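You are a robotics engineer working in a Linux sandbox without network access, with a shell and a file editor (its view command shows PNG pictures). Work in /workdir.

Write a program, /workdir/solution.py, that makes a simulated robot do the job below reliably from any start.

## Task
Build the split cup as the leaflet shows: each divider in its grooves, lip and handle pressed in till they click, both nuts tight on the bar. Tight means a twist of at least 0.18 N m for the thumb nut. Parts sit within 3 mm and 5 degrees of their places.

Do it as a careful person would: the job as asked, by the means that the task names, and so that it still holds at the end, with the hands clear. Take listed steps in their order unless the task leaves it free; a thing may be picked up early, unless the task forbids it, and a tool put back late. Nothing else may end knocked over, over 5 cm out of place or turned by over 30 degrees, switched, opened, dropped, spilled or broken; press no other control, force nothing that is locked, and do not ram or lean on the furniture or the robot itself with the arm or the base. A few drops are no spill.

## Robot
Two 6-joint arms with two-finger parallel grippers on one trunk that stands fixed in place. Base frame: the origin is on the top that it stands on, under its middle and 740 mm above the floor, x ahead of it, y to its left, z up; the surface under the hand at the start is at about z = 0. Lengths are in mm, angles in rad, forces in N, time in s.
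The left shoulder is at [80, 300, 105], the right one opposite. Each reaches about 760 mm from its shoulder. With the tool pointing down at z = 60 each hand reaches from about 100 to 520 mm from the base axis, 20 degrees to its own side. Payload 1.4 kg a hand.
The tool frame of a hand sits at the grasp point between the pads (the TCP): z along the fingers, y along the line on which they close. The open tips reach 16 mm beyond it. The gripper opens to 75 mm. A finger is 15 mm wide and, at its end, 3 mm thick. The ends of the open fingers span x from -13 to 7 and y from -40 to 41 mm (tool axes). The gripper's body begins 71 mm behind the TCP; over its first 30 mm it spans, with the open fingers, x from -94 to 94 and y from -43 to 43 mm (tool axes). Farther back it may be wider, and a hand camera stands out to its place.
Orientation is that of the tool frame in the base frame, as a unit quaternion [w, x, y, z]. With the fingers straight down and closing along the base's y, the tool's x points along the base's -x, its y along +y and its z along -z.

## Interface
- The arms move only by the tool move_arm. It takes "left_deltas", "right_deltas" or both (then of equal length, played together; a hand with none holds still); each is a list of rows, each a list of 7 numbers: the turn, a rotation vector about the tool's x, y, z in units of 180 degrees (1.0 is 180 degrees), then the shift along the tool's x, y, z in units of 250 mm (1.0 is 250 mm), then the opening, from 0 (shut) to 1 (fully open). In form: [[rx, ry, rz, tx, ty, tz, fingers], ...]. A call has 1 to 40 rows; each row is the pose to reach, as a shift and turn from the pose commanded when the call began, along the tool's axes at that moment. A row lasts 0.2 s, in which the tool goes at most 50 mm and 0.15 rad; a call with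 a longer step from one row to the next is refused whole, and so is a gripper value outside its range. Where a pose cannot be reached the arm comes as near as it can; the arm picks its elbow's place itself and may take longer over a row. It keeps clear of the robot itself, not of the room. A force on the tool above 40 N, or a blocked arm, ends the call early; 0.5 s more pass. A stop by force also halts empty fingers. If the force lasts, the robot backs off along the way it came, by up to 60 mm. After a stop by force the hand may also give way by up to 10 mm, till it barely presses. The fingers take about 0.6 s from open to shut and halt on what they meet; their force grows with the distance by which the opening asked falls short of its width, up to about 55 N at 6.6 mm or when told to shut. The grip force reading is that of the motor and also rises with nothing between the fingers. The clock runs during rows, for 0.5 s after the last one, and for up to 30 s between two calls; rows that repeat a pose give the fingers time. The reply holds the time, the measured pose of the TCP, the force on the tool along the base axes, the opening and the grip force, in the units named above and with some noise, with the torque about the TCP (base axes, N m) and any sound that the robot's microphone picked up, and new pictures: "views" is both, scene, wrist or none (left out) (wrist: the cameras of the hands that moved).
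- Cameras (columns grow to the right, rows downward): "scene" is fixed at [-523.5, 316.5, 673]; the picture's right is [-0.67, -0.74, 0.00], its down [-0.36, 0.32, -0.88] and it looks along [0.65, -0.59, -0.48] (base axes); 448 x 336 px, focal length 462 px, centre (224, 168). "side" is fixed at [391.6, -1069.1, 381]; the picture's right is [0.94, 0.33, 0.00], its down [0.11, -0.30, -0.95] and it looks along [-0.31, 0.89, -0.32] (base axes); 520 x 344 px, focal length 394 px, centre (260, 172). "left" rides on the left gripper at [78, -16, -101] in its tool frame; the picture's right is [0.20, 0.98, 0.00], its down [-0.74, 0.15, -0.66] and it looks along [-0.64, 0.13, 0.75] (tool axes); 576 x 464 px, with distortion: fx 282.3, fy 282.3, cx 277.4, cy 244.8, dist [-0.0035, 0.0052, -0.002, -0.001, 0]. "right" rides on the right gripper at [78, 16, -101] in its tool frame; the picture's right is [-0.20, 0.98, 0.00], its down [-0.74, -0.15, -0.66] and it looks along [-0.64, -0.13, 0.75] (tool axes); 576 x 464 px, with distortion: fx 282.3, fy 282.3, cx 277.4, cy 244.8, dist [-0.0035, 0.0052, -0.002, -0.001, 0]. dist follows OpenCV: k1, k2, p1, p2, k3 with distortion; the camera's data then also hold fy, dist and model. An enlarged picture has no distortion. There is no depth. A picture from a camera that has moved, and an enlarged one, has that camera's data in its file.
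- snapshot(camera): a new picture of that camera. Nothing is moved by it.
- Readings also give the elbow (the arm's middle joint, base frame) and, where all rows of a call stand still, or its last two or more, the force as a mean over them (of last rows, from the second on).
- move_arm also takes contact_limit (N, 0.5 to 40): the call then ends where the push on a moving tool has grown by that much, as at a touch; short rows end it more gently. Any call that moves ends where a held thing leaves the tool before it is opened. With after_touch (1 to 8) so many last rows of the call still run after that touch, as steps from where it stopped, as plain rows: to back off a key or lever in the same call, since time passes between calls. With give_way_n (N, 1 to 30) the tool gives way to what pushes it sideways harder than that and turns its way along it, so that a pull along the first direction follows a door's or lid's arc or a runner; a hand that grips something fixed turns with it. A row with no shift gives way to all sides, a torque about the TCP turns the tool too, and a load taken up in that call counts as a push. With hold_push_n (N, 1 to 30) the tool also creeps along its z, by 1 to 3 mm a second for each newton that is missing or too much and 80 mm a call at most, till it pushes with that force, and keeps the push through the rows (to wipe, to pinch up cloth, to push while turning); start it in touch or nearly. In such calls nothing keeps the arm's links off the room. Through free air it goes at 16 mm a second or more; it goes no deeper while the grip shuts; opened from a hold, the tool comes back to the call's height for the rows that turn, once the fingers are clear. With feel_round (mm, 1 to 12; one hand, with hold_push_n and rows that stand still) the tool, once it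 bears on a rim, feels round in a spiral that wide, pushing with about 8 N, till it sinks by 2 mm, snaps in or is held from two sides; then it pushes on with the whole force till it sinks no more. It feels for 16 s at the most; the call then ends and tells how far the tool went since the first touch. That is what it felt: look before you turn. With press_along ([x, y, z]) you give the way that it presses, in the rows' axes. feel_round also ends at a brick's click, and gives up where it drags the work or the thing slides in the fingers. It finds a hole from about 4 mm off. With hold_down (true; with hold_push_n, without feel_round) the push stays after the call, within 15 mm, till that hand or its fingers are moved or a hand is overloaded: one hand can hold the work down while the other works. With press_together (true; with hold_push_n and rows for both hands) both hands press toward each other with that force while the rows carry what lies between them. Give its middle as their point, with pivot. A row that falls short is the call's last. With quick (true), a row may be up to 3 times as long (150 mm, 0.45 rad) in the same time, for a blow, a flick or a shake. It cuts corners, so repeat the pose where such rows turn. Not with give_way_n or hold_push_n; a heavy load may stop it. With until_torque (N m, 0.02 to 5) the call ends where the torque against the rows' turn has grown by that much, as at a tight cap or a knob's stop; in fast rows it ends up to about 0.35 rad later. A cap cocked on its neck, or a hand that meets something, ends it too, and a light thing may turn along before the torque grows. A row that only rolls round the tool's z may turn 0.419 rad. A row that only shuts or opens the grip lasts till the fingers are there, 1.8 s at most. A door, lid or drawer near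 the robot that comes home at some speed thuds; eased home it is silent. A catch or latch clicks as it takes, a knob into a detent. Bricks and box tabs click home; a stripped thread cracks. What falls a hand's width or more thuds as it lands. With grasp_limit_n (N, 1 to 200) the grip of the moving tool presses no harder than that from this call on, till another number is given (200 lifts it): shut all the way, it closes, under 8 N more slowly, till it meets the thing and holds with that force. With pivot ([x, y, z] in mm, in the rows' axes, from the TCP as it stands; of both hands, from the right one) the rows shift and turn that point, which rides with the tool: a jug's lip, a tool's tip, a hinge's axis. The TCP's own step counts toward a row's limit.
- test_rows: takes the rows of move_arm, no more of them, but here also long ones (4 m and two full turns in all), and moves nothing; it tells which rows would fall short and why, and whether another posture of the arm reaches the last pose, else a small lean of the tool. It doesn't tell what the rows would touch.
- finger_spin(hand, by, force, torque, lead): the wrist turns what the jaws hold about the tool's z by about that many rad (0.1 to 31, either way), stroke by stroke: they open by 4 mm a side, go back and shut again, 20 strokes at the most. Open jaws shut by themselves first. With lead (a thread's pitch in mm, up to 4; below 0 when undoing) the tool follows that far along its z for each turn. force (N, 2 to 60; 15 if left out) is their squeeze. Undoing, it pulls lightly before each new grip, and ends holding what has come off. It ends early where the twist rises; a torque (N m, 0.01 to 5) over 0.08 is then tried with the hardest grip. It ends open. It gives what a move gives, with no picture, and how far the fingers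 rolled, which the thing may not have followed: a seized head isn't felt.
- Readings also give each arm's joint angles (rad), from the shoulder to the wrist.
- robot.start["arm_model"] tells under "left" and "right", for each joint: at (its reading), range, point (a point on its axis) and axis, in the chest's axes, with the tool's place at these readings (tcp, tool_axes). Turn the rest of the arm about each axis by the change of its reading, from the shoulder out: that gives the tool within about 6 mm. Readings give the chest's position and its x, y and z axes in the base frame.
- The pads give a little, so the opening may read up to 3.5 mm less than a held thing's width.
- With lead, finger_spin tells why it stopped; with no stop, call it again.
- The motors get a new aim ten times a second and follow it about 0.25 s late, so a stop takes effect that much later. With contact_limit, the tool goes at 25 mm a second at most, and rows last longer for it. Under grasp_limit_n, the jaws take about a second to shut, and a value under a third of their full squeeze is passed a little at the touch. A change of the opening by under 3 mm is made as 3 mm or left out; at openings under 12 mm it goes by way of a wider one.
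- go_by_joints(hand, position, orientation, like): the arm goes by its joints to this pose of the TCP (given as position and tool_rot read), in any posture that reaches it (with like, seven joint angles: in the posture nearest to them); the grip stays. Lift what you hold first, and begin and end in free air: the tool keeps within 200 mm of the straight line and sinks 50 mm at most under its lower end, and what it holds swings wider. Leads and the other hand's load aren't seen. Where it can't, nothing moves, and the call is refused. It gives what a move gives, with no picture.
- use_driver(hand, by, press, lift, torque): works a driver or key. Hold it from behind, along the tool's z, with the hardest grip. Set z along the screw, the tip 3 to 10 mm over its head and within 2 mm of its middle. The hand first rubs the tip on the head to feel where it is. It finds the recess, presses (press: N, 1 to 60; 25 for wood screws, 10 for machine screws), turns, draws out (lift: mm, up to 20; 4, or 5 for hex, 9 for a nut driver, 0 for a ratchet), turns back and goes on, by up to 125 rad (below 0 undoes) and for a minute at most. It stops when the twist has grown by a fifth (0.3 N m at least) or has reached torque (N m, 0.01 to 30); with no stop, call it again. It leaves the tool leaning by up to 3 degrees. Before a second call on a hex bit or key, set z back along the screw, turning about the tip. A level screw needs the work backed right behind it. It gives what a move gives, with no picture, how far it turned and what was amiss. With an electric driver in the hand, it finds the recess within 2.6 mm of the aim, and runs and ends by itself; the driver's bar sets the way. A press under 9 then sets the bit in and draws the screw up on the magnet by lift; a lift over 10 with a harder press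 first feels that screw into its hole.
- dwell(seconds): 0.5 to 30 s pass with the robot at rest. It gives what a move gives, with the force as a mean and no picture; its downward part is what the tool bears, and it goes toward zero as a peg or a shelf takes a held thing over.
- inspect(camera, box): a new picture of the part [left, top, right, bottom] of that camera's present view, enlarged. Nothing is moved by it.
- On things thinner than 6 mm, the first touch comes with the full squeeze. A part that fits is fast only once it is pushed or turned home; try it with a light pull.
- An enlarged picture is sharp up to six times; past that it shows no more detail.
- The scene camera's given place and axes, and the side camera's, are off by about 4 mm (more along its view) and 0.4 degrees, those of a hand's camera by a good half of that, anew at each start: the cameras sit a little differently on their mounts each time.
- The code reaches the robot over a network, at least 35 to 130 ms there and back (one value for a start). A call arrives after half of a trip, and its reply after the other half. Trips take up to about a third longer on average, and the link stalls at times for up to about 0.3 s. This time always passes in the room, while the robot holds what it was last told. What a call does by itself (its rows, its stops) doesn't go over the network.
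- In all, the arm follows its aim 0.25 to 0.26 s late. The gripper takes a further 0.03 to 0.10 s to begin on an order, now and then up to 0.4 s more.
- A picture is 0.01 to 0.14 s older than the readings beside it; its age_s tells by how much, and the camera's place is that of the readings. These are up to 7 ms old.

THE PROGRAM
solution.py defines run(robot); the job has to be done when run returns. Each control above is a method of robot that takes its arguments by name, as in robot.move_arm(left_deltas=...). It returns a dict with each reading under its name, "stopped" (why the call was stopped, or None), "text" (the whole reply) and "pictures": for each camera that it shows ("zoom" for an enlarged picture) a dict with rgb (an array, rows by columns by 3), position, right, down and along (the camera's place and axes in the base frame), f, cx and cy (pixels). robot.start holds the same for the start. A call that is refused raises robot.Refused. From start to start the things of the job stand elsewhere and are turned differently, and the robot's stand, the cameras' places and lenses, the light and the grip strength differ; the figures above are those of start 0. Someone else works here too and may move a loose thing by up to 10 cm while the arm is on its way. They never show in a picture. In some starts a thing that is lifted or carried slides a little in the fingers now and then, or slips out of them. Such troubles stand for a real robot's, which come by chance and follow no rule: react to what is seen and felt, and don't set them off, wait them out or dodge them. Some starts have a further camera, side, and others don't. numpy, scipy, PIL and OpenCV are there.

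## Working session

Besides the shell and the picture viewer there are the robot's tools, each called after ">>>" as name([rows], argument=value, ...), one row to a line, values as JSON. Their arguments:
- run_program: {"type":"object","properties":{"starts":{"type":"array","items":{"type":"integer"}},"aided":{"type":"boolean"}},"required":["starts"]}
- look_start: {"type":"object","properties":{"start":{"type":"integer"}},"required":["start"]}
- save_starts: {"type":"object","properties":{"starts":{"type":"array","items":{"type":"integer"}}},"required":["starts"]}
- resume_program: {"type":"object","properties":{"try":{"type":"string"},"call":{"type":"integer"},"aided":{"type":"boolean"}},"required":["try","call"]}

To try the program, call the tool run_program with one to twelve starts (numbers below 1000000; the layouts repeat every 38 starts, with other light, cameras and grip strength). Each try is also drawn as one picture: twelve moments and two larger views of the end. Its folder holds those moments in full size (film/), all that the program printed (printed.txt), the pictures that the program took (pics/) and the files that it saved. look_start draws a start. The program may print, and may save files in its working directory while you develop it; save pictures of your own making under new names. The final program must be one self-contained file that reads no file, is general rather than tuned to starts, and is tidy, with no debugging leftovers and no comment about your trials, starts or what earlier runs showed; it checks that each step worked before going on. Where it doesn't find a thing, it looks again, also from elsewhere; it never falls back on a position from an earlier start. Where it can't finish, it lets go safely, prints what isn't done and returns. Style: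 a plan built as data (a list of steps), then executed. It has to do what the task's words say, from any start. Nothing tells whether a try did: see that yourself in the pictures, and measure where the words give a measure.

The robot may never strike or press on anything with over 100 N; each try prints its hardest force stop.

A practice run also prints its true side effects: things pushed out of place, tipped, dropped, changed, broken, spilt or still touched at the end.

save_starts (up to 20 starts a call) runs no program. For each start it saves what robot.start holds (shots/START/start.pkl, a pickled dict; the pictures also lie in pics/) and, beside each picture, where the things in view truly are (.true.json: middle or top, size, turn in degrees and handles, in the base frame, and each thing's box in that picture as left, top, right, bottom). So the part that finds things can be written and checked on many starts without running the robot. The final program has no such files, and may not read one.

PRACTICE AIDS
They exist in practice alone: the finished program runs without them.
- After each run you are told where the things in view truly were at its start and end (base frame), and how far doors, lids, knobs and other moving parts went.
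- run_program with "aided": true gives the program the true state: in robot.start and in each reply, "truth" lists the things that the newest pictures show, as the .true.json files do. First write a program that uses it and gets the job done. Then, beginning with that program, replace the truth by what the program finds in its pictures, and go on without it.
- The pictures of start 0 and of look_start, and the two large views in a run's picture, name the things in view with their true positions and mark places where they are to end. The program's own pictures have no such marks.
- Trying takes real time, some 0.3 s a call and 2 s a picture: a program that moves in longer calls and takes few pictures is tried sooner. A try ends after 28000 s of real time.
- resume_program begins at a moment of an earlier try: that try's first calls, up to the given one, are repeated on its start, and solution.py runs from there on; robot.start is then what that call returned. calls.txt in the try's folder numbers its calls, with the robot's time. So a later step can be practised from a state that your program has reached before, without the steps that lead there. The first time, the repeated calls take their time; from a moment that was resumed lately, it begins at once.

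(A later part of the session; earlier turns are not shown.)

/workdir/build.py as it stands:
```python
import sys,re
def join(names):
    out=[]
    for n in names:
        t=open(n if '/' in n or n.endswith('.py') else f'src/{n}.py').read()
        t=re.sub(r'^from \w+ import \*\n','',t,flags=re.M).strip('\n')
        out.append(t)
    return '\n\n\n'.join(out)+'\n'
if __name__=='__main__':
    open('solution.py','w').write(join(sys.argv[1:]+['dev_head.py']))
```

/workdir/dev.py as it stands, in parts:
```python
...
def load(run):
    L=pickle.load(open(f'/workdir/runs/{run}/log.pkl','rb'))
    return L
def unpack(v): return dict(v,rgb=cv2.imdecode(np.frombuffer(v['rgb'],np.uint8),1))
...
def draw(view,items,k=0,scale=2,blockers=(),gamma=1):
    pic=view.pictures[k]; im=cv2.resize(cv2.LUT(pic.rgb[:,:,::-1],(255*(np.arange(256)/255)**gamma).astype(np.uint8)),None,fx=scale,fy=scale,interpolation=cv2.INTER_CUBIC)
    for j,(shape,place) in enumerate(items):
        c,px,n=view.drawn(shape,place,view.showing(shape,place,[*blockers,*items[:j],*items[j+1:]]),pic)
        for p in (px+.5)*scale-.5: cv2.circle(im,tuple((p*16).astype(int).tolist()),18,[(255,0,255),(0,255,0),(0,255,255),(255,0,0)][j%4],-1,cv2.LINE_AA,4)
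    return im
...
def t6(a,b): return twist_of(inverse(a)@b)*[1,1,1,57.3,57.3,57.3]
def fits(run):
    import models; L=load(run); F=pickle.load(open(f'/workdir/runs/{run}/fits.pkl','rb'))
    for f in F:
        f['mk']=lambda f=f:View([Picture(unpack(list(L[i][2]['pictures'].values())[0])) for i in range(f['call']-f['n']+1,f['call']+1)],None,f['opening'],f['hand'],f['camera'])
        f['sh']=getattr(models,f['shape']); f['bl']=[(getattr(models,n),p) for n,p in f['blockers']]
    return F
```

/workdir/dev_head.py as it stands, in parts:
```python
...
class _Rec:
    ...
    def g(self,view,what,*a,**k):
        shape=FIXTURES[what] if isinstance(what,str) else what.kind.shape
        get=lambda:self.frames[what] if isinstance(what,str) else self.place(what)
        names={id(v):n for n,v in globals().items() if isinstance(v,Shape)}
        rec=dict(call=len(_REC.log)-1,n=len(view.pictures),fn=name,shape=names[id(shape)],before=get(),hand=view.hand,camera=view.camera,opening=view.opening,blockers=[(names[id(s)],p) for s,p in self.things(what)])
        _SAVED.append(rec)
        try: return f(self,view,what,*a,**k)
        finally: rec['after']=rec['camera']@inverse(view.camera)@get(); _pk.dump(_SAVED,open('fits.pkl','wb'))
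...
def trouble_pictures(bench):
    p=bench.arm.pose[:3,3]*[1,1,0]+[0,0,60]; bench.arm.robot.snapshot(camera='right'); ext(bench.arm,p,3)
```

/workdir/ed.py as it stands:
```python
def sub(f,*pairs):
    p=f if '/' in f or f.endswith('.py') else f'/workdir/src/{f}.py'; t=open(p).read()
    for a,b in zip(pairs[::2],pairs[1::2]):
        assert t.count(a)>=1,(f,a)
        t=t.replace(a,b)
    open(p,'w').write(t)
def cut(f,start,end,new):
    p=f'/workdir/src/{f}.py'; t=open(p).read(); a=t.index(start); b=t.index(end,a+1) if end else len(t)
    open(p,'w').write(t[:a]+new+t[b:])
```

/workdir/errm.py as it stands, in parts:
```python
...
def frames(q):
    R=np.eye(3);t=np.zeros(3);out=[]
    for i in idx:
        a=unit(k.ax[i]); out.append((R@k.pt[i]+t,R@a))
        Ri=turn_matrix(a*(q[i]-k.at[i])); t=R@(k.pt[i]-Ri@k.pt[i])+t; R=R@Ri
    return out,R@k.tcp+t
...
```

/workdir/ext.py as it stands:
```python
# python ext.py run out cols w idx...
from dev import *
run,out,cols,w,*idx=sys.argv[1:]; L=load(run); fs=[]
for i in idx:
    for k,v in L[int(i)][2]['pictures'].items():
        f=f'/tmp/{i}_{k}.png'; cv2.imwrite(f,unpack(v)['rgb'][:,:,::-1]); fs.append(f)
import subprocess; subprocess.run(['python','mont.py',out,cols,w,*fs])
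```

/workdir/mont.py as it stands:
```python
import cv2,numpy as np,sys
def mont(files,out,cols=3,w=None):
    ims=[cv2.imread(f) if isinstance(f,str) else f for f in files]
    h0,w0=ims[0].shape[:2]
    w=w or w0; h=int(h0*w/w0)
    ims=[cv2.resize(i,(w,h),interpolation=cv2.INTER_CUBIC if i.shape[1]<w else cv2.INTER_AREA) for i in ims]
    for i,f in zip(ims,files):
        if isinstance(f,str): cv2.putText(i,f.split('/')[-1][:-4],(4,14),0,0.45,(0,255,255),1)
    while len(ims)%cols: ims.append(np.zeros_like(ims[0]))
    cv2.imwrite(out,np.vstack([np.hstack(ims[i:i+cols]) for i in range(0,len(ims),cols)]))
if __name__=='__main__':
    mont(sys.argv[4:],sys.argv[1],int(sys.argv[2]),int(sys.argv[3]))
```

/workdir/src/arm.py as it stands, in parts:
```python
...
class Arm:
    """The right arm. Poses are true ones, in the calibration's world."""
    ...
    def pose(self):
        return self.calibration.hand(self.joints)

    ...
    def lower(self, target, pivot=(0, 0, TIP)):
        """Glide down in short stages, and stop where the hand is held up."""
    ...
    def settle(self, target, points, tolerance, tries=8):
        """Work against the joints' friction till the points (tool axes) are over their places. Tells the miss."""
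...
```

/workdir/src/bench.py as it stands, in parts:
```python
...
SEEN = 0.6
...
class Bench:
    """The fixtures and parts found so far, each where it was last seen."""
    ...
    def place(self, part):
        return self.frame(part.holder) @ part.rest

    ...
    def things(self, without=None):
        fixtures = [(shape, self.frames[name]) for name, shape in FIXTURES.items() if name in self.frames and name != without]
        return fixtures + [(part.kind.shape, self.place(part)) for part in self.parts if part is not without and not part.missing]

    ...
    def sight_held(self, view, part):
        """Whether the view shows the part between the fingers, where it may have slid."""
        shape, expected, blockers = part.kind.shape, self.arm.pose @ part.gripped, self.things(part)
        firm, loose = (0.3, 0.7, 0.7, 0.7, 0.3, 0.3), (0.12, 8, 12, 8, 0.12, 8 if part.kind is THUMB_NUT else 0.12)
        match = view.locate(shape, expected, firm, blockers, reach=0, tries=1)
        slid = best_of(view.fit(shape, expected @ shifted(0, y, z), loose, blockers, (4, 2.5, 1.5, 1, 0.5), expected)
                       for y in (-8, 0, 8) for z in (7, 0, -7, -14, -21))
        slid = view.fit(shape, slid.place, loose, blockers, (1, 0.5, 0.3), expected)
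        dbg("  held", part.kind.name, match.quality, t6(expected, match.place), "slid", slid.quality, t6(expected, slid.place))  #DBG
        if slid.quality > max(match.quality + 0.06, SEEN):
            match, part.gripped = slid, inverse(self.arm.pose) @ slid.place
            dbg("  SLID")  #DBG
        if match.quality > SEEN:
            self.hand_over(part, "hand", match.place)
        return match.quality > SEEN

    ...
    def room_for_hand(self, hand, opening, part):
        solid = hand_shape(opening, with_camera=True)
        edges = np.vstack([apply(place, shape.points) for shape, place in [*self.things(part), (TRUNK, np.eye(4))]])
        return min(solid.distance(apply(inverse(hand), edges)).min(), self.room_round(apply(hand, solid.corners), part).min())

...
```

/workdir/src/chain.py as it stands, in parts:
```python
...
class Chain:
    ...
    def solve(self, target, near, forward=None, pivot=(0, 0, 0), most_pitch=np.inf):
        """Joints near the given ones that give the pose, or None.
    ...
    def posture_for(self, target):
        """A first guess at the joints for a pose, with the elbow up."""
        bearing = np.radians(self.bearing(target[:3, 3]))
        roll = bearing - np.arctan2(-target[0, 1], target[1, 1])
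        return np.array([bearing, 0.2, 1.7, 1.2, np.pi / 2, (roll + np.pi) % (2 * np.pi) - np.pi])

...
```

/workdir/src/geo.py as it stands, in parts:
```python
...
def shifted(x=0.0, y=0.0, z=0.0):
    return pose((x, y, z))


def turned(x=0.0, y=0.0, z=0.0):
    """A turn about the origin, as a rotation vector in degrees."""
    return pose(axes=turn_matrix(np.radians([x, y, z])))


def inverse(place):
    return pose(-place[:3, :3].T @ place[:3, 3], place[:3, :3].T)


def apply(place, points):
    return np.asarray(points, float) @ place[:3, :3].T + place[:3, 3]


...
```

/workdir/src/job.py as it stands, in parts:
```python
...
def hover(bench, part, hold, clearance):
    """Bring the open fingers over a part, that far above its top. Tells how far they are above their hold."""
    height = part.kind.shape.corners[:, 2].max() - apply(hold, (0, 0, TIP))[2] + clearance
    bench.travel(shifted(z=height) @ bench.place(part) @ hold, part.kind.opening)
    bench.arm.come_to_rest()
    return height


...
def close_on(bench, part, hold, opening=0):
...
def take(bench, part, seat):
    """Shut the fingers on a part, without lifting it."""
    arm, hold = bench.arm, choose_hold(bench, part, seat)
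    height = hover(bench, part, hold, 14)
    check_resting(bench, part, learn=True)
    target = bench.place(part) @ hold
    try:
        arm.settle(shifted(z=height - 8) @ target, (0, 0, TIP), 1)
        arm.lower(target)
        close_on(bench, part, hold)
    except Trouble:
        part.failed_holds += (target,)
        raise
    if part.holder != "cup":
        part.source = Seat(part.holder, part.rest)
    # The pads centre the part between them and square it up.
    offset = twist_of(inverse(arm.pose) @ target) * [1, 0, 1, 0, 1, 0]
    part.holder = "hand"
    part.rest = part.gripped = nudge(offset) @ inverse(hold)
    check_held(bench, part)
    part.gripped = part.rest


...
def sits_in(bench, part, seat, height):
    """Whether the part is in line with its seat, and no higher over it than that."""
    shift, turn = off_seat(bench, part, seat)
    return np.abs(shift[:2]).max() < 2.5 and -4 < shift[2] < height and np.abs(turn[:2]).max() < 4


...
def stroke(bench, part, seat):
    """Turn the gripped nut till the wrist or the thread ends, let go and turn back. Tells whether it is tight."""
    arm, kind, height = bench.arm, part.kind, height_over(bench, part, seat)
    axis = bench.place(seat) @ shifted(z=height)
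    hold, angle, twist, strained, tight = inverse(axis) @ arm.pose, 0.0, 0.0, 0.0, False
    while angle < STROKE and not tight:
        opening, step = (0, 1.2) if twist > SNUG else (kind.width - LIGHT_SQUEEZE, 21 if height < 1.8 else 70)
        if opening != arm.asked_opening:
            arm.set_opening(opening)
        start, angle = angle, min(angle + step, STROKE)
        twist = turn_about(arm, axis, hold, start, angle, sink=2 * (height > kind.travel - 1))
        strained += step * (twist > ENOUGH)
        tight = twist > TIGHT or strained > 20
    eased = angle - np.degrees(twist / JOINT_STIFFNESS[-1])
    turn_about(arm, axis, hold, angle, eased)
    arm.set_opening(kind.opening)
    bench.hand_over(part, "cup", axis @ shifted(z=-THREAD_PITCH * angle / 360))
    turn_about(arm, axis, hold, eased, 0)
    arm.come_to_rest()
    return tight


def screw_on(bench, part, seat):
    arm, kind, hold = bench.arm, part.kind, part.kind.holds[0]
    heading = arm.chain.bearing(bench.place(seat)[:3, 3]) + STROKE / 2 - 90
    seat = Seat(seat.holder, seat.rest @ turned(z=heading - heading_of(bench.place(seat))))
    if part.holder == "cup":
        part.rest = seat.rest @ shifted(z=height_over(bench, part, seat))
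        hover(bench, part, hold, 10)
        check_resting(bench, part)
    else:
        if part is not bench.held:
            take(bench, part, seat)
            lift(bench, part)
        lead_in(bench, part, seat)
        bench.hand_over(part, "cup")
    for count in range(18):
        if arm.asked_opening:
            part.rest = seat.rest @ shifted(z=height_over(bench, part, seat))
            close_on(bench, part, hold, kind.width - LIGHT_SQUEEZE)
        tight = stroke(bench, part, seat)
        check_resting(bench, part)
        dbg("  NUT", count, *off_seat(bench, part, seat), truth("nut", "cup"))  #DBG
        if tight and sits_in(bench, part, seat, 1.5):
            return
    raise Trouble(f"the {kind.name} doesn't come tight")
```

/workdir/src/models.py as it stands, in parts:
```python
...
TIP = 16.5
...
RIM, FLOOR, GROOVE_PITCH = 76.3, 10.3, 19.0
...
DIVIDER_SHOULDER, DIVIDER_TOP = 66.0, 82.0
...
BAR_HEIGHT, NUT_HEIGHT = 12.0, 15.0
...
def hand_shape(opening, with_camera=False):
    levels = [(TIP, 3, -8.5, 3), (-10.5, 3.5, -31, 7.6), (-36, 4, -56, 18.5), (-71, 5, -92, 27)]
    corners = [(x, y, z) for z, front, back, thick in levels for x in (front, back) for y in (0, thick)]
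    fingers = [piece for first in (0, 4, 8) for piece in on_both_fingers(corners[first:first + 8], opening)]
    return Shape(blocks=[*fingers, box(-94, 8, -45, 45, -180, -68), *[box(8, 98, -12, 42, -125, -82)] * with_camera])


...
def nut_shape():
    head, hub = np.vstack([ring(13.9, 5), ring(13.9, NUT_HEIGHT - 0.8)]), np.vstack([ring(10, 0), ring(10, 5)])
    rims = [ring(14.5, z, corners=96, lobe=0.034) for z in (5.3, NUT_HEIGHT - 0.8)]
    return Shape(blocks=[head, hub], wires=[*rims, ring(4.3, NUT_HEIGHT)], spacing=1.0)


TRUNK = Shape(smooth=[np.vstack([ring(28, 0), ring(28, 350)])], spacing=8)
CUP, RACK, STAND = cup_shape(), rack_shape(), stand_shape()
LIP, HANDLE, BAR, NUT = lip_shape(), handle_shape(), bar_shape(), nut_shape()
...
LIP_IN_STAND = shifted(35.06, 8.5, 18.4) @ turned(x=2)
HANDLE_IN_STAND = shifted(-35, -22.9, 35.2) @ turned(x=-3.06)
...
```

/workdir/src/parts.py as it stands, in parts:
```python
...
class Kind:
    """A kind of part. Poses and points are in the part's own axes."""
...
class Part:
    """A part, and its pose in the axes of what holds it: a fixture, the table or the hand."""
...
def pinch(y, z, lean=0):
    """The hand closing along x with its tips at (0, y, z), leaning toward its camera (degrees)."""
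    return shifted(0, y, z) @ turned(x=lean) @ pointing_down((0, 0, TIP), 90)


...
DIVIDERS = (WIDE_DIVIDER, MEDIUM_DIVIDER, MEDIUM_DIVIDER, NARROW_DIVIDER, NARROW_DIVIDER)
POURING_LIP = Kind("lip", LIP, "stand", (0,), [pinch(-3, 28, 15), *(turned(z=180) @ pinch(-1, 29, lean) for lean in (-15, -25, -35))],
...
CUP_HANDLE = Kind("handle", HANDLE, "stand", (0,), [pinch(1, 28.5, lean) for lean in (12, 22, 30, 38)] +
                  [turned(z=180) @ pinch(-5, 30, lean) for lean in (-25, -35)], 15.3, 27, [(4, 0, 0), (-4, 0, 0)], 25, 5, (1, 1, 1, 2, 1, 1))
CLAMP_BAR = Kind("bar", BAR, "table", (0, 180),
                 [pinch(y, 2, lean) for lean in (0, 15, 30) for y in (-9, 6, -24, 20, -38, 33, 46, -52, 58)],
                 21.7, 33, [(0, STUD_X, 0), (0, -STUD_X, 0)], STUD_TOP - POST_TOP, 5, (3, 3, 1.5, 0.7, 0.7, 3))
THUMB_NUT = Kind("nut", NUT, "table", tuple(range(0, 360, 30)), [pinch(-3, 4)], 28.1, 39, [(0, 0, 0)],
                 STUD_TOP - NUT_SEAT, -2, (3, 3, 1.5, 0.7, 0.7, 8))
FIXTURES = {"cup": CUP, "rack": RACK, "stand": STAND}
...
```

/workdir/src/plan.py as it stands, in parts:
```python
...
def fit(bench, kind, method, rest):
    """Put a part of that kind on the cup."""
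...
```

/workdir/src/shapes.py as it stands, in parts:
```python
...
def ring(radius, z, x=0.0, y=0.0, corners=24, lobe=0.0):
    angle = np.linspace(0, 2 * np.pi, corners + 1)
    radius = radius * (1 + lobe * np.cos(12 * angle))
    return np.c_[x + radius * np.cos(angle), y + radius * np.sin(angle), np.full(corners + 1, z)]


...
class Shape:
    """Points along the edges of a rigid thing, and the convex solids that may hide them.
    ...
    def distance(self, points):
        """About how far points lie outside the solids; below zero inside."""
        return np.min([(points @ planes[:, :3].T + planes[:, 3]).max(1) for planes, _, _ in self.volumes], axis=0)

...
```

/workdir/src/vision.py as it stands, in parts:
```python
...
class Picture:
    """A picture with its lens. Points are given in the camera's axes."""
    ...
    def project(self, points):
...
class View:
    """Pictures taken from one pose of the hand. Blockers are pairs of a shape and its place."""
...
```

```bash
cd /workdir && for s in 0 8; do grep -B7 -A1 "SLID" runs/023_start$s/debug.txt | cut -c1-150; echo; done; grep -B9 -A40 "SLID" runs/023_start6/debug.txt | grep -v "fixture\|settle" | cut -c1-150; grep -B4 -m1 TROUBLE runs/023_start4/debug.txt | cut -c1-330
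```

```text
[810] STEP screw the second nut tight 0
[810]   holds [ inf  inf  inf  inf 7.22 7.28 3.03 0.   0.   4.05 8.39 9.57] heading -46.5
[824]   resting nut 0.94 [-6.08  1.32  1.35 -0.22 -0.24 -0.12]
[827]   settle 2 0.39
[837]   settle 8 0.59
[838]   grip 28.1 [-0.71  0.43  0.07  0.04 -0.17  0.03]
[839]   held nut 0.82 [-0.12  1.14  0.26 -0.78  0.03  0.02] slid 0.93 [-0.06  3.03 -1.77 -0.01 -0.01  0.07]
[839]   SLID
[847]   held nut 0.85 [-0.01  0.12 -0.09  0.1  -0.04 -0.02] slid 0.85 [-0.    0.22 -0.2   0.21 -0.01 -0.07]

[810]   resting nut 0.94 [-1.12 -0.66 -0.8  -0.02 -0.04 -0.16]
[814]   settle 3 0.79
[816]   settle 0 0.52
[817]   grip 28.2 [-0.53  0.48 -2.36  0.1   0.09  0.19]
[818]   held nut 0.93 [-0.2  -0.17 -0.6  -0.23 -0.02 -0.03] slid 0.93 [-0.05  0.24 -1.21 -0.12 -0.01 -0.19]
[818]   way out 49.39 [0. 0. 7.]
[827]   held nut 0.43 [ 0.18  0.77  0.68 -0.03  0.01 -0.02] slid 0.87 [ 0.04  0.54 -6.64  1.74 -0.   -0.05]
[827]   SLID
[827]   fixture cup 0.87 [-0.03  0.58  0.32  0.08 -0.09 -0.05]

[866]   lined up 0.04 [-0.02  1.04 10.26] [0.06 0.22 0.32]
[867]   entered [ 0.85  1.03 10.  ] [-0.06 -0.33 -0.15] [1.5 2.1 6.4]
[873]   held nut 0.86 [-0.15 -0.64 -2.35  0.02 -0.01 -0.01] slid 0.88 [ 0.04  0.31 -3.44  1.1  -0.    0.04]
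[873]   lined up 0.1 [-0.01 -1.09 14.35] [-0.05  0.15 -0.12]
[881]   held nut 0.64 [-0.23 -1.66 -0.82 -0.82  0.   -0.02] slid 0.9 [ 0.03 -1.1  -3.41 -3.92 -0.01 -0.03]
[881]   SLID
[881]   lined up 0.6 [-0.1  -1.59 10.2 ] [-4.09 -0.06 -0.01]
[882]   entered [ 0.27 -1.78  7.75] [-0.36  0.02 -0.33] [-2.1  0.9  0.9]
[884]    turn 70.0 0.09 [-0.61 -1.23 -2.1   0.02 -0.38 -0.26] 0.08 28.5 23.6
[885]    turn 140.0 0.07 [-2.13  0.3  -1.88 -0.29 -0.5  -0.21] 0.13 28.5 23.4
[886]    turn 210.0 -0.03 [-1.39  1.15 -2.13 -0.01 -0.44  0.21] 0.09 28.5 23.5
[887]    turn 210.19 -0.05 [-0.97  0.91 -0.24  0.08 -0.5   0.18] 0.05 28.2 23.3
[890]    turn 0 -0.03 [-0.41 -1.08  1.35 -0.04 -0.11  0.11] -0.07 39.4 0.0
[893]   resting nut 0.93 [ 0.74 -0.79 -0.    0.37  0.17 -0.56]
[893]   NUT 0 [-0.05 -1.08  7.01] [ 0.39 -0.14 -0.56] [(' nut', 364.0, -200.0, 112.0, 33.0), (' nut', 226.0, -199.0, 119.0, -60.0), (' cup', 295.0, -1
[899]   grip 28.5 [ 0.36 -0.42  0.3  -0.1  -0.08  0.06]
[900]    turn 70.0 0.06 [-1.29 -0.72 -1.78  0.12 -0.11 -0.49] 0.12 28.5 26.0
[901]    turn 140.0 0.09 [-1.97  0.16 -1.88 -0.19 -0.12 -0.28] 0.11 28.5 26.0
[902]    turn 210.0 0.03 [-1.53  0.68 -1.81 -0.35 -0.1   0.19] 0.09 28.5 26.3
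[903]    turn 209.84 -0.01 [-0.53  0.33 -0.15 -0.1  -0.15  0.09] -0.01 28.5 26.2
[906]    turn 0 0.01 [-0.56 -1.59  1.39 -0.    0.   -0.25] -0.05 39.4 0.1
[909]   resting nut 0.92 [ 0.78 -0.91  0.38  0.32  0.3  -0.53]
[909]   NUT 1 [-0.11 -1.19  6.65] [ 0.44 -0.01 -0.53] [(' nut', 364.0, -200.0, 112.0, 33.0), (' nut', 226.0, -199.0, 118.0, 90.0), (' cup', 295.0, -19
[912]   grip 28.2 [-0.57  0.13  0.12 -0.16  0.    0.3 ]
[913]    turn 70.0 0.05 [-0.18 -1.04 -0.16 -0.15  0.14 -0.08] 0.09 28.2 25.9
[914]    turn 140.0 0.05 [-0.98  0.26 -0.35  0.16  0.07 -0.37] 0.08 28.2 25.8
[915]    turn 210.0 0.07 [-0.52  0.29 -0.52 -0.16  0.   -0.23] 0.04 28.2 25.9
[916]    turn 209.62 0.03 [-0.58  0.6  -0.56  0.02 -0.14 -0.1 ] -0.07 28.2 25.8
[919]    turn 0 0.01 [ 0.34 -1.41  0.7   0.06 -0.15  0.14] -0.08 39.4 0.0
[922]   resting nut 0.89 [ 0.77 -0.75  0.25  0.15  0.35  1.66]
[922]   NUT 2 [ 0.   -1.08  6.17] [0.36 0.13 1.66] [(' nut', 364.0, -200.0, 112.0, 34.0), (' nut', 226.0, -199.0, 117.0, -118.0), (' cup', 295.0, -196
[931]   grip 28.2 [ 0.6   0.46  1.    0.23 -0.11  0.04]
[932]    turn 70.0 0.03 [-1.31 -0.89  0.15 -0.04  0.24 -0.23] 0.07 28.2 26.1
[933]    turn 140.0 0.0 [-2.47  0.07  0.34  0.12 -0.32  0.08] 0.1 28.2 25.9
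[934]    turn 210.0 0.03 [-1.42  1.3   0.15  0.09 -0.2   0.11] 0.1 28.2 26.0
[935]    turn 209.84 0.03 [-1.18  1.25  0.06  0.09 -0.2   0.01] 0.04 28.2 26.1
[938]    turn 0 0.01 [ 0.37 -1.61  0.18  0.19  0.16 -0.11] -0.1 39.4 0.1
[941]   resting nut 0.91 [ 0.84 -0.91 -0.12  0.4   0.49  1.88]
[758]   NUT 10 [-1.07 -1.48  1.19] [-0.08 -0.31 13.99] [(' nut', 365.0, -201.0, 112.0, 62.0), (' cup', 296.0, -196.0, 59.0, -90.0)]
[758] STEP screw the second nut tight 0
[758]   holds [ 9.6    inf   inf   inf  1.34  4.34  9.06 13.    9.    4.   17.37  4.41] heading -130.97
[770]   >> {'right hand out of reach, approached as far as the arm can': "row 2 (row 2: the arm would meet the robot's body; short by 5.0 mm and 0.017 rad)"}
[770] TROUBLE the arm fell short of a place
```

```bash
cd /workdir && sed -n '/STEP screw the second/,/\[867\]/p' runs/023_start6/debug.txt | cut -c1-150; for s in 0 1 3 5 7 8; do sed -n '/STEP screw the first/,$p' runs/023_start$s/debug.txt | grep "entered" | cut -c1-70 | tr '\n' ' '; echo; done
```

```text
[794] STEP screw the second nut tight 0
[794]   holds [ inf  inf  inf 1.02 0.22 0.02 0.   0.   0.04 0.27 1.16  inf] heading -81.8
[809]   resting nut 0.95 [ 2.11 -0.43 -1.04 -0.13  0.06  0.14]
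[812]   settle 2 1.0
[814]   settle 0 0.36
[815]   grip 28.2 [ 0.58  0.06 -0.49 -0.19  0.04  0.18]
[816]   held nut 0.92 [-0.18  0.09 -0.44 -0.18  0.03 -0.05] slid 0.93 [-0.03  0.51 -1.06 -0.02 -0.   -0.47]
[816]   way out 36.87 [0. 0. 7.]
[826]   held nut 0.84 [-0.19 -0.77 -2.22 -0.   -0.02 -0.01] slid 0.85 [ 0.04  0.34 -3.47  1.14 -0.    0.09]
[826]   fixture cup 0.84 [-0.28  1.15  0.12 -0.08 -0.09  0.19]
[832]   settle 5 0.44
[834]   held nut 0.86 [-0.13 -0.61 -2.39 -0.01 -0.02  0.  ] slid 0.89 [ 0.03  0.32 -3.46  1.09 -0.    0.04]
[834]   fixture cup 0.87 [-0.51 -0.42 -0.28 -0.07  0.09 -0.09]
[834]   lined up 0.82 [ 0.78  0.27 14.09] [-0.21 -0.1  -0.03]
[837]   settle 2 0.43
[839]   held nut 0.87 [-0.16 -0.66 -2.32  0.13 -0.01 -0.01] slid 0.89 [ 0.03  0.28 -3.41  1.07 -0.    0.05]
[839]   fixture cup 0.88 [ 0.53 -0.85  0.14 -0.04 -0.06 -0.23]
[839]   lined up 0.61 [ 0.14  0.6  10.19] [0.31 0.06 0.19]
[840]   entered [ 1.59  0.2  10.08] [ 0.17 -0.75 -0.03] [-0.3  0.5  4.2]
[846]   settle 5 0.45
[848]   held nut 0.86 [-0.15 -0.62 -2.37 -0.03 -0.02 -0.  ] slid 0.86 [ 0.03  0.3  -3.43  1.04 -0.   -0.01]
[848]   fixture cup 0.84 [-0.6   1.15 -0.07  0.08  0.05  0.27]
[848]   lined up 0.44 [-0.15 -0.42 14.75] [-0.05  0.02 -0.18]
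[852]   settle 3 0.36
[854]   held nut 0.89 [-0.14 -0.66 -2.33  0.16 -0.01  0.  ] slid 0.9 [ 0.02  0.25 -3.38  1.06 -0.    0.11]
[854]   fixture cup 0.86 [ 0.46 -0.41  0.16  0.06 -0.05 -0.09]
[854]   lined up 0.6 [ 0.32  0.52 10.8 ] [0.18 0.01 0.17]
[855]   entered [2.   0.04 9.9 ] [ 0.09 -0.89 -0.08] [0.8 1.7 5. ]
[858]   settle 2 0.28
[860]   held nut 0.84 [-0.13 -0.63 -2.37  0.01 -0.02  0.01] slid 0.86 [ 0.04  0.3  -3.43  1.07 -0.    0.12]
[860]   fixture cup 0.86 [-0.14  0.09 -0.13 -0.11  0.06  0.14]
[860]   lined up 0.17 [-0.15  1.08 14.27] [-0.02  0.08 -0.11]
[864]   settle 3 0.45
[866]   held nut 0.88 [-0.16 -0.69 -2.3   0.07 -0.02  0.  ] slid 0.9 [ 0.02  0.26 -3.39  1.05 -0.01  0.06]
[866]   fixture cup 0.85 [ 0.32  0.07  0.2   0.18 -0.15 -0.18]
[866]   lined up 0.04 [-0.02  1.04 10.26] [0.06 0.22 0.32]
[867]   entered [ 0.85  1.03 10.  ] [-0.06 -0.33 -0.15] [1.5 2.1 6.4]
[627]   entered [-0.01 -0.8   7.46] [-0.08  0.09  0.07] [9.3 3.6 5.2] [867]   entered [ 0.12 -0.97  8.48] [-0.23 -0.1  -0.43] [1.8 2.6 5.2] 
[669]   entered [-0.17 -0.89  8.58] [-0.05 -0.06 -0.27] [6.1 2.5 7.2] [900]   entered [ 0.38 -0.14  7.76] [0.04 0.01 0.2 ] [1.8 1.4 4.9] 
[656]   entered [ 0.04 -0.88  7.65] [ 0.08 -0.31  0.11] [-3.8 -0.3 -0. [901]   entered [ 0.29 -0.44  7.71] [-0.05 -0.03  0.06] [1.  3.3 4.2] 
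[600]   entered [ 0.19 -0.23  7.56] [ 0.11 -0.14  0.11] [1.9 0.5 1.3] [814]   entered [-0.2  -0.91  8.22] [-0.28 -0.39 -0.3 ] [-2.7  0.2  4. 
[668]   entered [-0.29 -0.85  8.03] [-0.12 -0.12  0.21] [-1.6 -0.5  0. [893]   entered [-0.06 -0.76  8.46] [-0.17  0.05 -0.05] [1.6 1.1 5.5] 
[606]   entered [ 1.03 -0.76  9.51] [-0.21 -0.51 -0.16] [2.  1.1 4.8] [836]   entered [-0.25 -1.34  7.84] [-0.12 -0.27 -0.19] [-0.8  0.9  3. 
```

```bash
cd /workdir && cat > t_nut.py <<'E'
from dev import *
def nut(lo=5.3,r=14.5,lobe=.034,top=14.2,hole=4.3,rl=0):
    return Shape(blocks=[np.vstack([ring(r-.6, lo-.3), ring(r-.6, top)]),np.vstack([ring(10, 0), ring(10, lo)])], spacing=1.0,
                 wires=[ring(r, top, corners=96, lobe=lobe), ring(hole, NUT_HEIGHT), ring(r+rl, lo, corners=96, lobe=lobe)])
A=[];B=[]
for s in (0,1,3,5,7):
    F=fits(f'023_start{s}'); 
    R=[(f,F[i-1]) for i,f in enumerate(F) if f['shape']=='NUT' and f['fn']=='sight_resting' and f['after'][2,3]>90][1::5]
    A+=[(f,f['mk'](),c['after']) for f,c in R]
    B+=[(F[i-1],F[i-1]['mk'](),f,f['mk']()) for i,f in enumerate(F) if f['shape']=='NUT' and f['fn']=='sight_held' and f['after'][2,3]<20]
    for a in A: a[1].pictures=a[1].pictures[:1]
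def ev(**k):
    s=nut(**k); o=[]
    for f,v,c in A:
        m=v.fit(s,f['after'],(9,9,9,.5,.5,3),f['bl'],(1,.5,.3,.3)); p=apply(inverse(c),m.place[:3,3]); p[0]-=np.sign(p[0])*69.2
        o.append([m.quality,*((c[:3,:3]@(p*[1,1,0]))@m.place[:3,:3])[:2],(m.place-f['after'])[2,3]])
    h=[]
    for f0,v0,f,v in B:
        m0=v0.fit(s,f0['after'],(9,9,9,.5,.5,3),f0['bl'],(1,.5,.3,.3)); m=v.fit(s,f['after'],(9,9,9,.5,.5,3),f['bl'],(1,.5,.3,.3)); h.append([m0.quality,m.quality,m0.place[2,3],*t6(m0.place,m.place)[:3]])
    print(k,np.mean(o,0).round(3).tolist(),np.std(o,0)[1:3],np.mean(h,0),np.std(h,0)[3:])
ev()
for k,vs in dict(lo=(5,5.6),r=(14.65,14.8),lobe=(.028,.04),top=(13.8,14.5),hole=(4.1,4.5)).items():
    for x in vs: ev(**{k:x})
E
python t_nut.py
```

```text
{} [0.93, -0.36, -1.393, 0.307] [0.24 0.17] [ 0.94  0.93  2.17  0.04  0.35 -0.56] [0.21 0.95 0.59]
{'lo': 5} [0.928, -0.299, -1.162, 0.071] [0.23 0.16] [ 0.93  0.93  1.9   0.1   0.55 -0.79] [0.22 0.95 0.61]
{'lo': 5.6} [0.925, -0.422, -1.616, 0.539] [0.25 0.19] [ 0.94  0.93  2.42 -0.01  0.16 -0.37] [0.22 0.94 0.57]
{'r': 14.65} [0.929, -0.175, -0.686, -0.701] [0.22 0.17] [ 0.94  0.93  0.91  0.02  0.31 -0.27] [0.21 0.98 0.6 ]
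{'r': 14.8} [0.928, 0.011, 0.023, -1.714] [0.23 0.17] [ 0.94  0.93 -0.35  0.    0.27  0.03] [0.2  1.   0.58]
{'lobe': 0.028} [0.919, -0.369, -1.431, 0.372] [0.25 0.18] [ 0.93  0.92  2.24  0.05  0.38 -0.62] [0.22 0.93 0.57]
{'lobe': 0.04} [0.927, -0.355, -1.377, 0.283] [0.24 0.18] [ 0.94  0.93  2.12  0.05  0.31 -0.51] [0.21 0.95 0.6 ]
{'top': 13.8} [0.925, -0.425, -1.633, 0.93] [0.25 0.19] [ 0.94  0.93  2.83  0.    0.17 -0.41] [0.2  0.95 0.57]
{'top': 14.5} [0.915, -0.299, -1.16, -0.231] [0.23 0.16] [ 0.92  0.91  1.62  0.12  0.6  -0.89] [0.23 0.97 0.63]
{'hole': 4.1} [0.93, -0.362, -1.398, 0.311] [0.24 0.17] [ 0.94  0.93  2.18  0.04  0.36 -0.58] [0.21 0.94 0.58]
{'hole': 4.5} [0.911, -0.353, -1.364, 0.25] [0.24 0.17] [ 0.92  0.91  2.12  0.05  0.42 -0.67] [0.21 0.95 0.59]
```

```bash
cd /workdir && cat > bias.py <<'E'
import sys,glob,re,numpy as np
np.set_printoptions(precision=2,suppress=True,linewidth=200)
D={}
for r in sys.argv[1:]:
  for d in glob.glob(f'runs/{r}_start*'):
    for l in open(d+'/debug.txt'):
        if 'STEP' in l: k=([w for w in ('wide','medium','narrow','lip','handle','bar','nut') if w in l]+['-'])[0]; first=True
        for key in ('entered','down','SEATED','held'):
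            if f' {key} ' in l and 'STEP' not in l and '>>' not in l and 'TROUBLE' not in l:
                v=[float(x) for g in re.findall(r'\[([^\]]*)\]',l)[1:] for x in g.split()]
                if key=='held': v=v[6:]
                D.setdefault((k,key),[]).append(v[:6])
for k,v in D.items(): print(k,len(v),np.median(v,0),np.std(v,0))
E
python bias.py 022 023
```

```text
('wide', 'held') 57 [-0.17 -0.07 -0.03 -0.05  0.14  0.03] [0.15 0.4  0.24 0.24 0.14 0.04]
('wide', 'entered') 12 [ 0.03  0.04 56.95 -0.08 -0.04 -0.04] [0.37 0.33 0.96 0.12 0.12 0.15]
('wide', 'down') 12 [-0.4   0.41  0.42  0.05 -0.16 -0.06] [0.48 0.48 0.37 0.1  0.16 0.11]
('wide', 'SEATED') 12 [-0.36  0.15  0.68  0.36  0.3   0.02] [0.22 0.26 0.15 0.16 0.16 0.08]
('medium', 'held') 110 [-0.09 -0.09 -0.04 -0.01  0.07  0.01] [0.15 0.34 0.59 0.22 0.13 0.03]
('medium', 'entered') 24 [-0.07 -0.01 56.97 -0.04  0.02 -0.03] [0.4  0.56 0.81 0.13 0.12 0.14]
('medium', 'down') 24 [-0.01  0.3   0.73  0.01 -0.07  0.04] [0.44 0.58 0.39 0.1  0.18 0.14]
('medium', 'SEATED') 24 [-0.21  0.21  0.92  0.23  0.21  0.01] [0.21 0.27 0.22 0.13 0.15 0.08]
('narrow', 'held') 98 [ 0.02 -0.25 -0.08 -0.14 -0.05  0.01] [0.12 0.56 0.56 0.44 0.11 0.03]
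('narrow', 'entered') 24 [-0.21 -0.07 56.59  0.01  0.03  0.06] [0.36 0.4  0.76 0.13 0.12 0.16]
('narrow', 'down') 24 [ 0.1   0.1   0.67  0.01 -0.06  0.03] [0.58 0.57 0.46 0.15 0.1  0.16]
('narrow', 'SEATED') 24 [-0.18 -0.12  0.79  0.01  0.21 -0.11] [0.15 0.35 0.34 0.21 0.18 0.1 ]
('lip', 'held') 47 [ 0.01  0.3   0.05  0.37  0.   -0.01] [0.02 0.33 0.13 0.26 0.02 0.03]
('lip', 'entered') 11 [-0.36  0.06 11.47 -0.09 -0.04  0.02] [0.42 0.41 0.68 0.12 0.16 0.15]
('lip', 'down') 11 [ 0.02  0.29  0.98 -0.08 -0.15  0.  ] [0.35 0.31 0.2  0.13 0.16 0.15]
('lip', 'SEATED') 11 [-0.05 -0.36  0.19  0.08  0.07 -0.16] [0.07 0.12 0.1  0.14 0.11 0.15]
('handle', 'held') 49 [ 0.    0.53 -0.45  0.31 -0.01  0.01] [0.05 0.75 0.51 0.52 0.03 0.03]
('handle', 'entered') 11 [-0.16 -0.45 15.63  0.01 -0.02 -0.06] [0.43 0.52 1.33 0.14 0.09 0.09]
('handle', 'down') 11 [-0.07 -0.2   1.25  0.07 -0.17 -0.13] [0.34 0.31 0.5  0.11 0.18 0.14]
('handle', 'SEATED') 11 [-0.23  0.11  0.36 -0.06  0.05 -0.33] [0.08 0.2  0.18 0.31 0.18 0.15]
('bar', 'held') 49 [-0.05 -0.06  0.37 -0.21  0.03 -0.01] [0.06 0.38 0.66 0.35 0.03 0.07]
('bar', 'entered') 11 [-0.22  0.24 10.13  0.11  0.07 -0.03] [0.43 0.84 1.36 0.23 0.18 0.11]
('bar', 'down') 11 [-0.21  0.6   0.05  0.19  0.07 -0.02] [0.5  0.65 0.77 0.18 0.15 0.11]
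('bar', 'SEATED') 11 [ 0.05 -0.27 -0.25  0.38 -0.71  0.03] [0.41 0.61 0.69 0.44 0.89 0.16]
('nut', 'held') 107 [ 0.    0.16 -0.37  0.06  0.    0.  ] [0.04 0.73 1.3  1.05 0.01 0.14]
('-', 'held') 19 [ 0.01 -1.07  0.22  0.01  0.    0.  ] [0.02 1.45 1.26 1.93 0.01 0.01]
('-', 'entered') 1 [-0.09 -0.64 11.89 -0.22  0.02  0.09] [0. 0. 0. 0. 0. 0.]
('-', 'down') 1 [-0.63  0.42  0.82 -0.01 -0.16  0.15] [0. 0. 0. 0. 0. 0.]
('-', 'SEATED') 1 [-0.39 -0.24 -0.01 -0.19 -0.07 -0.16] [0. 0. 0. 0. 0. 0.]
('nut', 'entered') 21 [ 0.12 -0.76  7.84 -0.08 -0.14 -0.03] [0.58 0.66 0.85 0.15 0.25 0.22]
```

```bash
cd /workdir && python - <<'E'
from ed import *
sub('models','STUD_X, STUD_TOP, POST_TOP, NUT_SEAT = 69.2, 112.9, 92.3, 105.2','STUD_X, STUD_TOP, POST_TOP = 69.2, 112.6, 92.3','ring(14.5, z,','ring(14.8, z,','ring(13.9,','ring(14.2,',
'CUP, RACK, STAND = ','SHOULDER = Shape(smooth=[np.vstack([ring(66, 0), ring(66, 350)])], spacing=8)\nCUP, RACK, STAND = ')
sub('plan','NUT_SEAT','POST_TOP + BAR_HEIGHT')
sub('parts','STUD_TOP - NUT_SEAT, -2','STUD_TOP - POST_TOP - BAR_HEIGHT, -1.2')
sub('bench','''        edges = np.vstack([apply(place, shape.points) for shape, place in [*self.things(part), (TRUNK, np.eye(4))]])''',
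'''        robot = [(TRUNK, np.eye(4)), (SHOULDER, pose(self.arm.chain.foot))]
        edges = np.vstack([apply(place, shape.points) for shape, place in self.things(part) + robot])''')
sub('job','''    try:
        arm.settle(shifted(z=height - 8) @ target, (0, 0, TIP), 1)
        arm.lower(target)
        close_on(bench, part, hold)
    except Trouble:
        part.failed_holds += (target,)
        raise
''','''    arm.settle(shifted(z=height - 8) @ target, (0, 0, TIP), 1)
    arm.lower(target)
    close_on(bench, part, hold)
    part.failed_holds = part.failed_holds[:-1]
''','''    height = hover(bench, part, hold, 14)
''','''    part.failed_holds += (bench.place(part) @ hold,)
    height = hover(bench, part, hold, 14)
''','21 if height < 1.8','21 if height < 2','sits_in(bench, part, seat, 1.5)','sits_in(bench, part, seat, 2)')
from dev import *
L=load('022_start21'); print([(i,n) for i,(n,k,r) in enumerate(L) if n=='snapshot'])
E
python ext.py 022_start21 pics/a.png 3 480 0 23 419
```

```text
[(8, 'snapshot'), (11, 'snapshot'), (14, 'snapshot'), (17, 'snapshot'), (20, 'snapshot'), (23, 'snapshot'), (46, 'snapshot'), (396, 'snapshot'), (419, 'snapshot'), (424, 'snapshot'), (429, 'snapshot'), (434, 'snapshot'), (439, 'snapshot'), (444, 'snapshot')]
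```

View /workdir/pics/a.png

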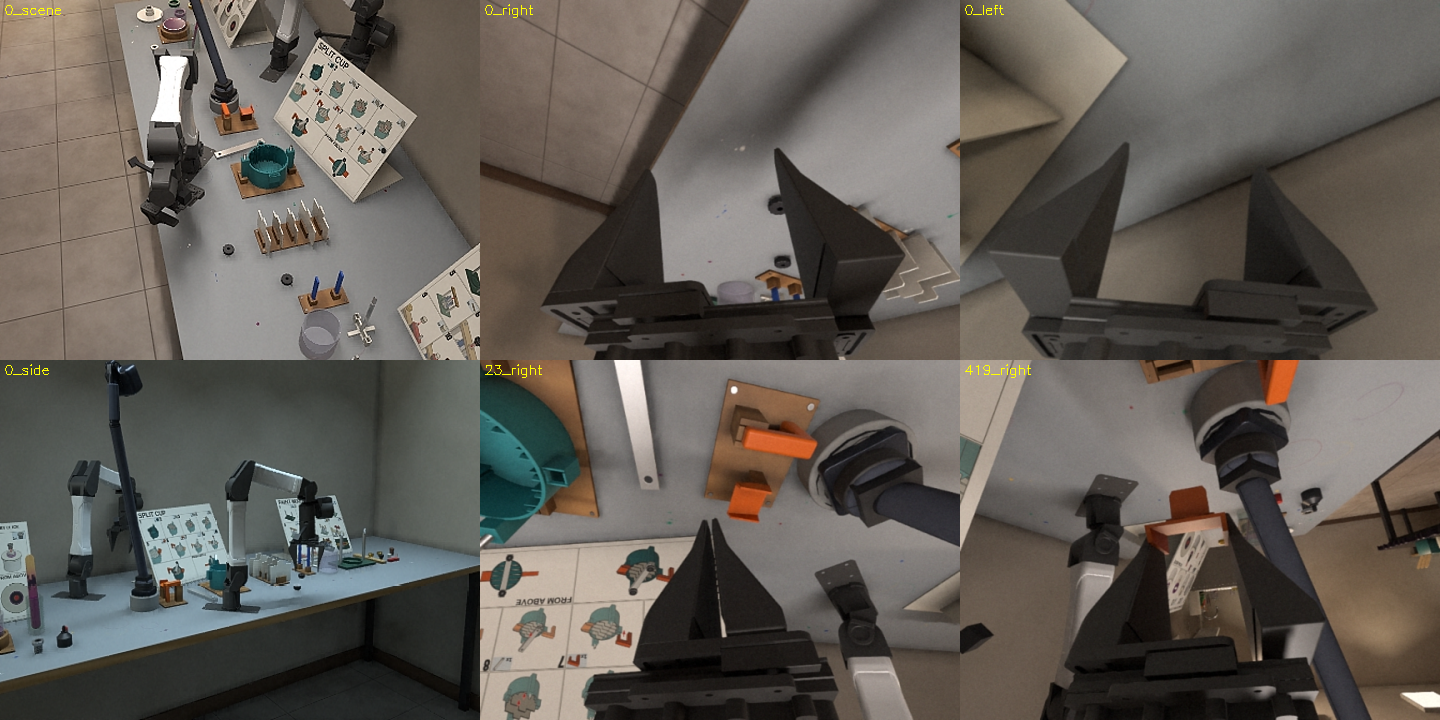

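```bash
cd /workdir && cat > t_pole.py <<'E'
from dev import *
T=Shape(smooth=[np.vstack([ring(45,0),ring(45,40)]),np.vstack([ring(36,40),ring(26,95,-8)]),np.vstack([ring(19,60,-3),ring(19,400,-90)])],spacing=8)
ims=[]
for r,c in (('022_start21','side'),('022_start21','scene'),('023_start0','side'),('023_start0','scene'),('023_start1','scene'),('023_start5','scene')):
    p=unpack(load(r)[0][2]['pictures'][c]); v=View([Picture(p)],None,0,None,pose(p['position'],np.c_[p['right'],p['down'],p['along']]),False)
    im=draw(v,[(T,np.eye(4))],0,3,gamma=.6); u=(v.pictures[0].project(apply(inverse(v.camera),(-30,0,140)))*3).astype(int)
    ims.append(cv2.getRectSubPix(im,(250,520),(int(u[0]),int(u[1]))))
cv2.imwrite('pics/a.png',np.hstack(ims))
E
python t_pole.py
```

```text
(no output)
```

View /workdir/pics/a.png

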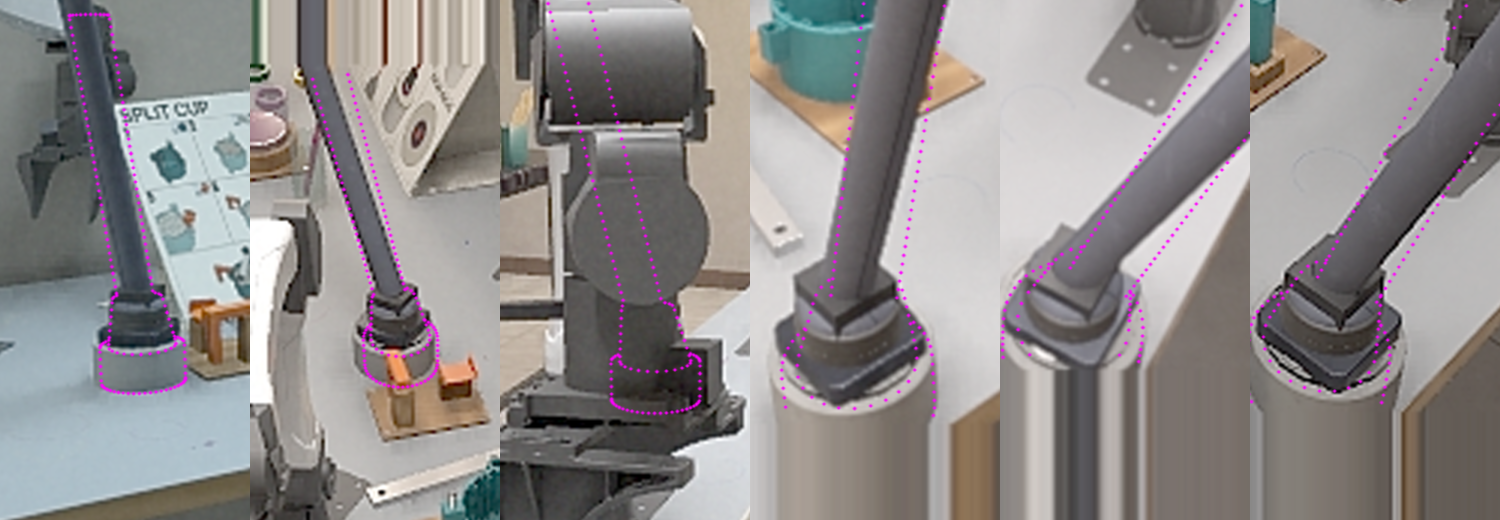

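```bash
cd /workdir && python - <<'E'
from ed import *
cut('models','TRUNK =','SHOULDER =','''TRUNK = Shape(smooth=[np.vstack([ring(48, 0), ring(48, 45), ring(30, 95, -5)]),
                      np.vstack([ring(20, 60), ring(20, 400, -90)])], spacing=8)
''')
E
cat > t_21.py <<'E'
from dev import *
import builtins; builtins.dbg=lambda *a:0
from job import *
L=load('022_start21'); s=dict(L[0][2]); s['pictures']={k:unpack(v) for k,v in s['pictures'].items()}
class R: start=s
arm=Arm(R); b=Bench(arm)
b.frames['cup']=shifted(279.5,-216)@turned(z=45); b.frames['stand']=shifted(82,-60)@turned(z=45)
print(apply(b.frames['stand']@LIP_IN_STAND,(0,-10,21)),apply(b.frames['stand']@HANDLE_IN_STAND,(0,22,9)))
lip,han=Part(POURING_LIP,'stand',LIP_IN_STAND),Part(CUP_HANDLE,'stand',HANDLE_IN_STAND); b.parts=[lip,han]
b.parts+=[Part(k,'cup',shifted(g*19,0,FLOOR)) for k,g in zip(DIVIDERS,(0,1,-1,2,-2))]
for p,seat,y,z in ((lip,shifted(0,-63.9,50.2),-3,28),(han,shifted(0,67,47),1,28.5)):
  for rev,leans in ((0,(-10,0,12,22,30,38)),(180,(0,-15,-25,-35))):
    for lean in leans:
        h=turned(z=rev)@pinch(y if not rev else -y-5,z,lean); o=[]
        for P in (b.place(p)@h,shifted(z=110)@b.place(p)@h,b.frames['cup']@seat@h,shifted(z=100)@b.frames['cup']@seat@h):
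            q=arm.chain.solve(P,arm.chain.posture_for(P)); o+=[*q[[3,5]]]
        S=hand_shape(p.kind.opening,True)
        print(p.kind.name,rev,lean,np.array(o),'trunk',np.array([S.distance(apply(inverse(b.place(p)@h),TRUNK.points+[d,0,0])).min() for d in (-20,0,20)]).round(),'room',round(b.room_for_hand(b.place(p)@h,p.kind.opening,p),1),round(b.room_for_hand(b.frames['cup']@seat@h,p.kind.opening,p),1))
  p.holder,p.rest='cup',seat
E
python t_21.py
```

```text
[108.37 -36.78  39.04] [ 57.57 -85.07  43.01]
lip 0 -10 [ 1.16 -0.76  1.6  -0.76  1.1  -1.96  1.5  -1.96] trunk [  6.  -4. -14.] room -3.6 3.3
lip 0 0 [ 1.06 -0.84  1.49 -0.84  1.2  -2.08  1.6  -2.08] trunk [11.  4. -7.] room 3.9 4.4
lip 0 12 [ 0.94 -0.94  1.38 -0.94  1.34 -2.21  1.74 -2.21] trunk [23. 15.  7.] room 7.4 5.2
lip 0 22 [ 0.86 -1.02  1.3  -1.02  1.47 -2.33  1.87 -2.33] trunk [41. 32. 23.] room 7.4 5.8
lip 0 30 [ 0.8  -1.08  1.24 -1.08  1.58 -2.43  1.99 -2.43] trunk [54. 41. 27.] room 7.4 6.3
lip 0 38 [ 0.75 -1.15  1.2  -1.15  1.7  -2.53  2.11 -2.53] trunk [55. 41. 27.] room 7.4 7.1
lip 180 0 [1.05 2.05 1.49 2.05 1.2  0.82 1.6  0.82] trunk [42. 30. 18.] room 7.4 4.4
lip 180 -15 [0.9  1.88 1.35 1.88 1.36 0.7  1.76 0.7 ] trunk [44. 33. 21.] room 7.4 4.3
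lip 180 -25 [0.81 1.78 1.28 1.78 1.48 0.62 1.87 0.62] trunk [43. 31. 21.] room 7.4 4.8
lip 180 -35 [0.73 1.68 1.21 1.68 1.6  0.53 1.99 0.53] trunk [41. 30. 20.] room 7.4 5.7
handle 0 -10 [ 1.26 -0.59  1.7  -0.59  1.2  -1.35  1.59 -1.35] trunk [ 10.  -2. -16.] room -2.3 5.1
handle 0 0 [ 1.17 -0.68  1.61 -0.68  1.21 -1.5   1.6  -1.5 ] trunk [16. 12.  3.] room 2.8 5.1
handle 0 12 [ 1.08 -0.78  1.51 -0.78  1.25 -1.68  1.64 -1.68] trunk [28. 23. 16.] room 2.5 5.1
handle 0 22 [ 1.01 -0.89  1.44 -0.89  1.31 -1.84  1.71 -1.84] trunk [47. 38. 30.] room 2.3 5.1
handle 0 30 [ 0.98 -0.98  1.4  -0.98  1.37 -1.98  1.77 -1.98] trunk [67. 55. 46.] room 1.9 5.0
handle 0 38 [ 0.95 -1.08  1.37 -1.08  1.45 -2.13  1.85 -2.13] trunk [79. 68. 54.] room 1.9 0.4
handle 180 0 [1.23 2.18 1.66 2.18 1.2  1.27 1.6  1.27] trunk [22. 10. -2.] room 2.8 4.6
handle 180 -15 [1.11 1.95 1.54 1.95 1.24 1.07 1.64 1.07] trunk [44. 33. 22.] room 1.9 1.8
handle 180 -25 [1.05 1.78 1.49 1.78 1.28 0.95 1.68 0.95] trunk [60. 48. 38.] room 1.9 -0.4
handle 180 -35 [1.01 1.61 1.47 1.61 1.34 0.82 1.73 0.82] trunk [59. 49. 42.] room 1.9 -6.5
```

```bash
cd /workdir && python - <<'E'
from ed import *
cut('parts','POURING_LIP =','CLAMP_BAR =','''POURING_LIP = Kind("lip", LIP, "stand", (0,),
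                   [pinch(-3, 28, 15), *(turned(z=180) @ pinch(-1, 28.5, lean) for lean in (-8, -15, -22))],
                   40.5, 52, [(10, 0, 0), (-10, 0, 0)], 21, 5, (1, 1, 1, 2, 1, 1))
CUP_HANDLE = Kind("handle", HANDLE, "stand", (0,), [pinch(1, 28.5, lean) for lean in (12, 22)],
                  15.3, 27, [(4, 0, 0), (-4, 0, 0)], 25, 5, (1, 1, 1, 2, 1, 1))
''')
sub('bench','''        if slid.quality > max(match.quality + 0.06, SEEN):''','''        strayed = np.linalg.norm(apply(match.place, shape.middle) - apply(expected, shape.middle)) > 1.5
        if slid.quality > max(match.quality + (-0.02 if strayed else 0.06), SEEN):''')
E
python build.py $(cat LIB) && python -c "import solution"
```

```text
(no output)
```

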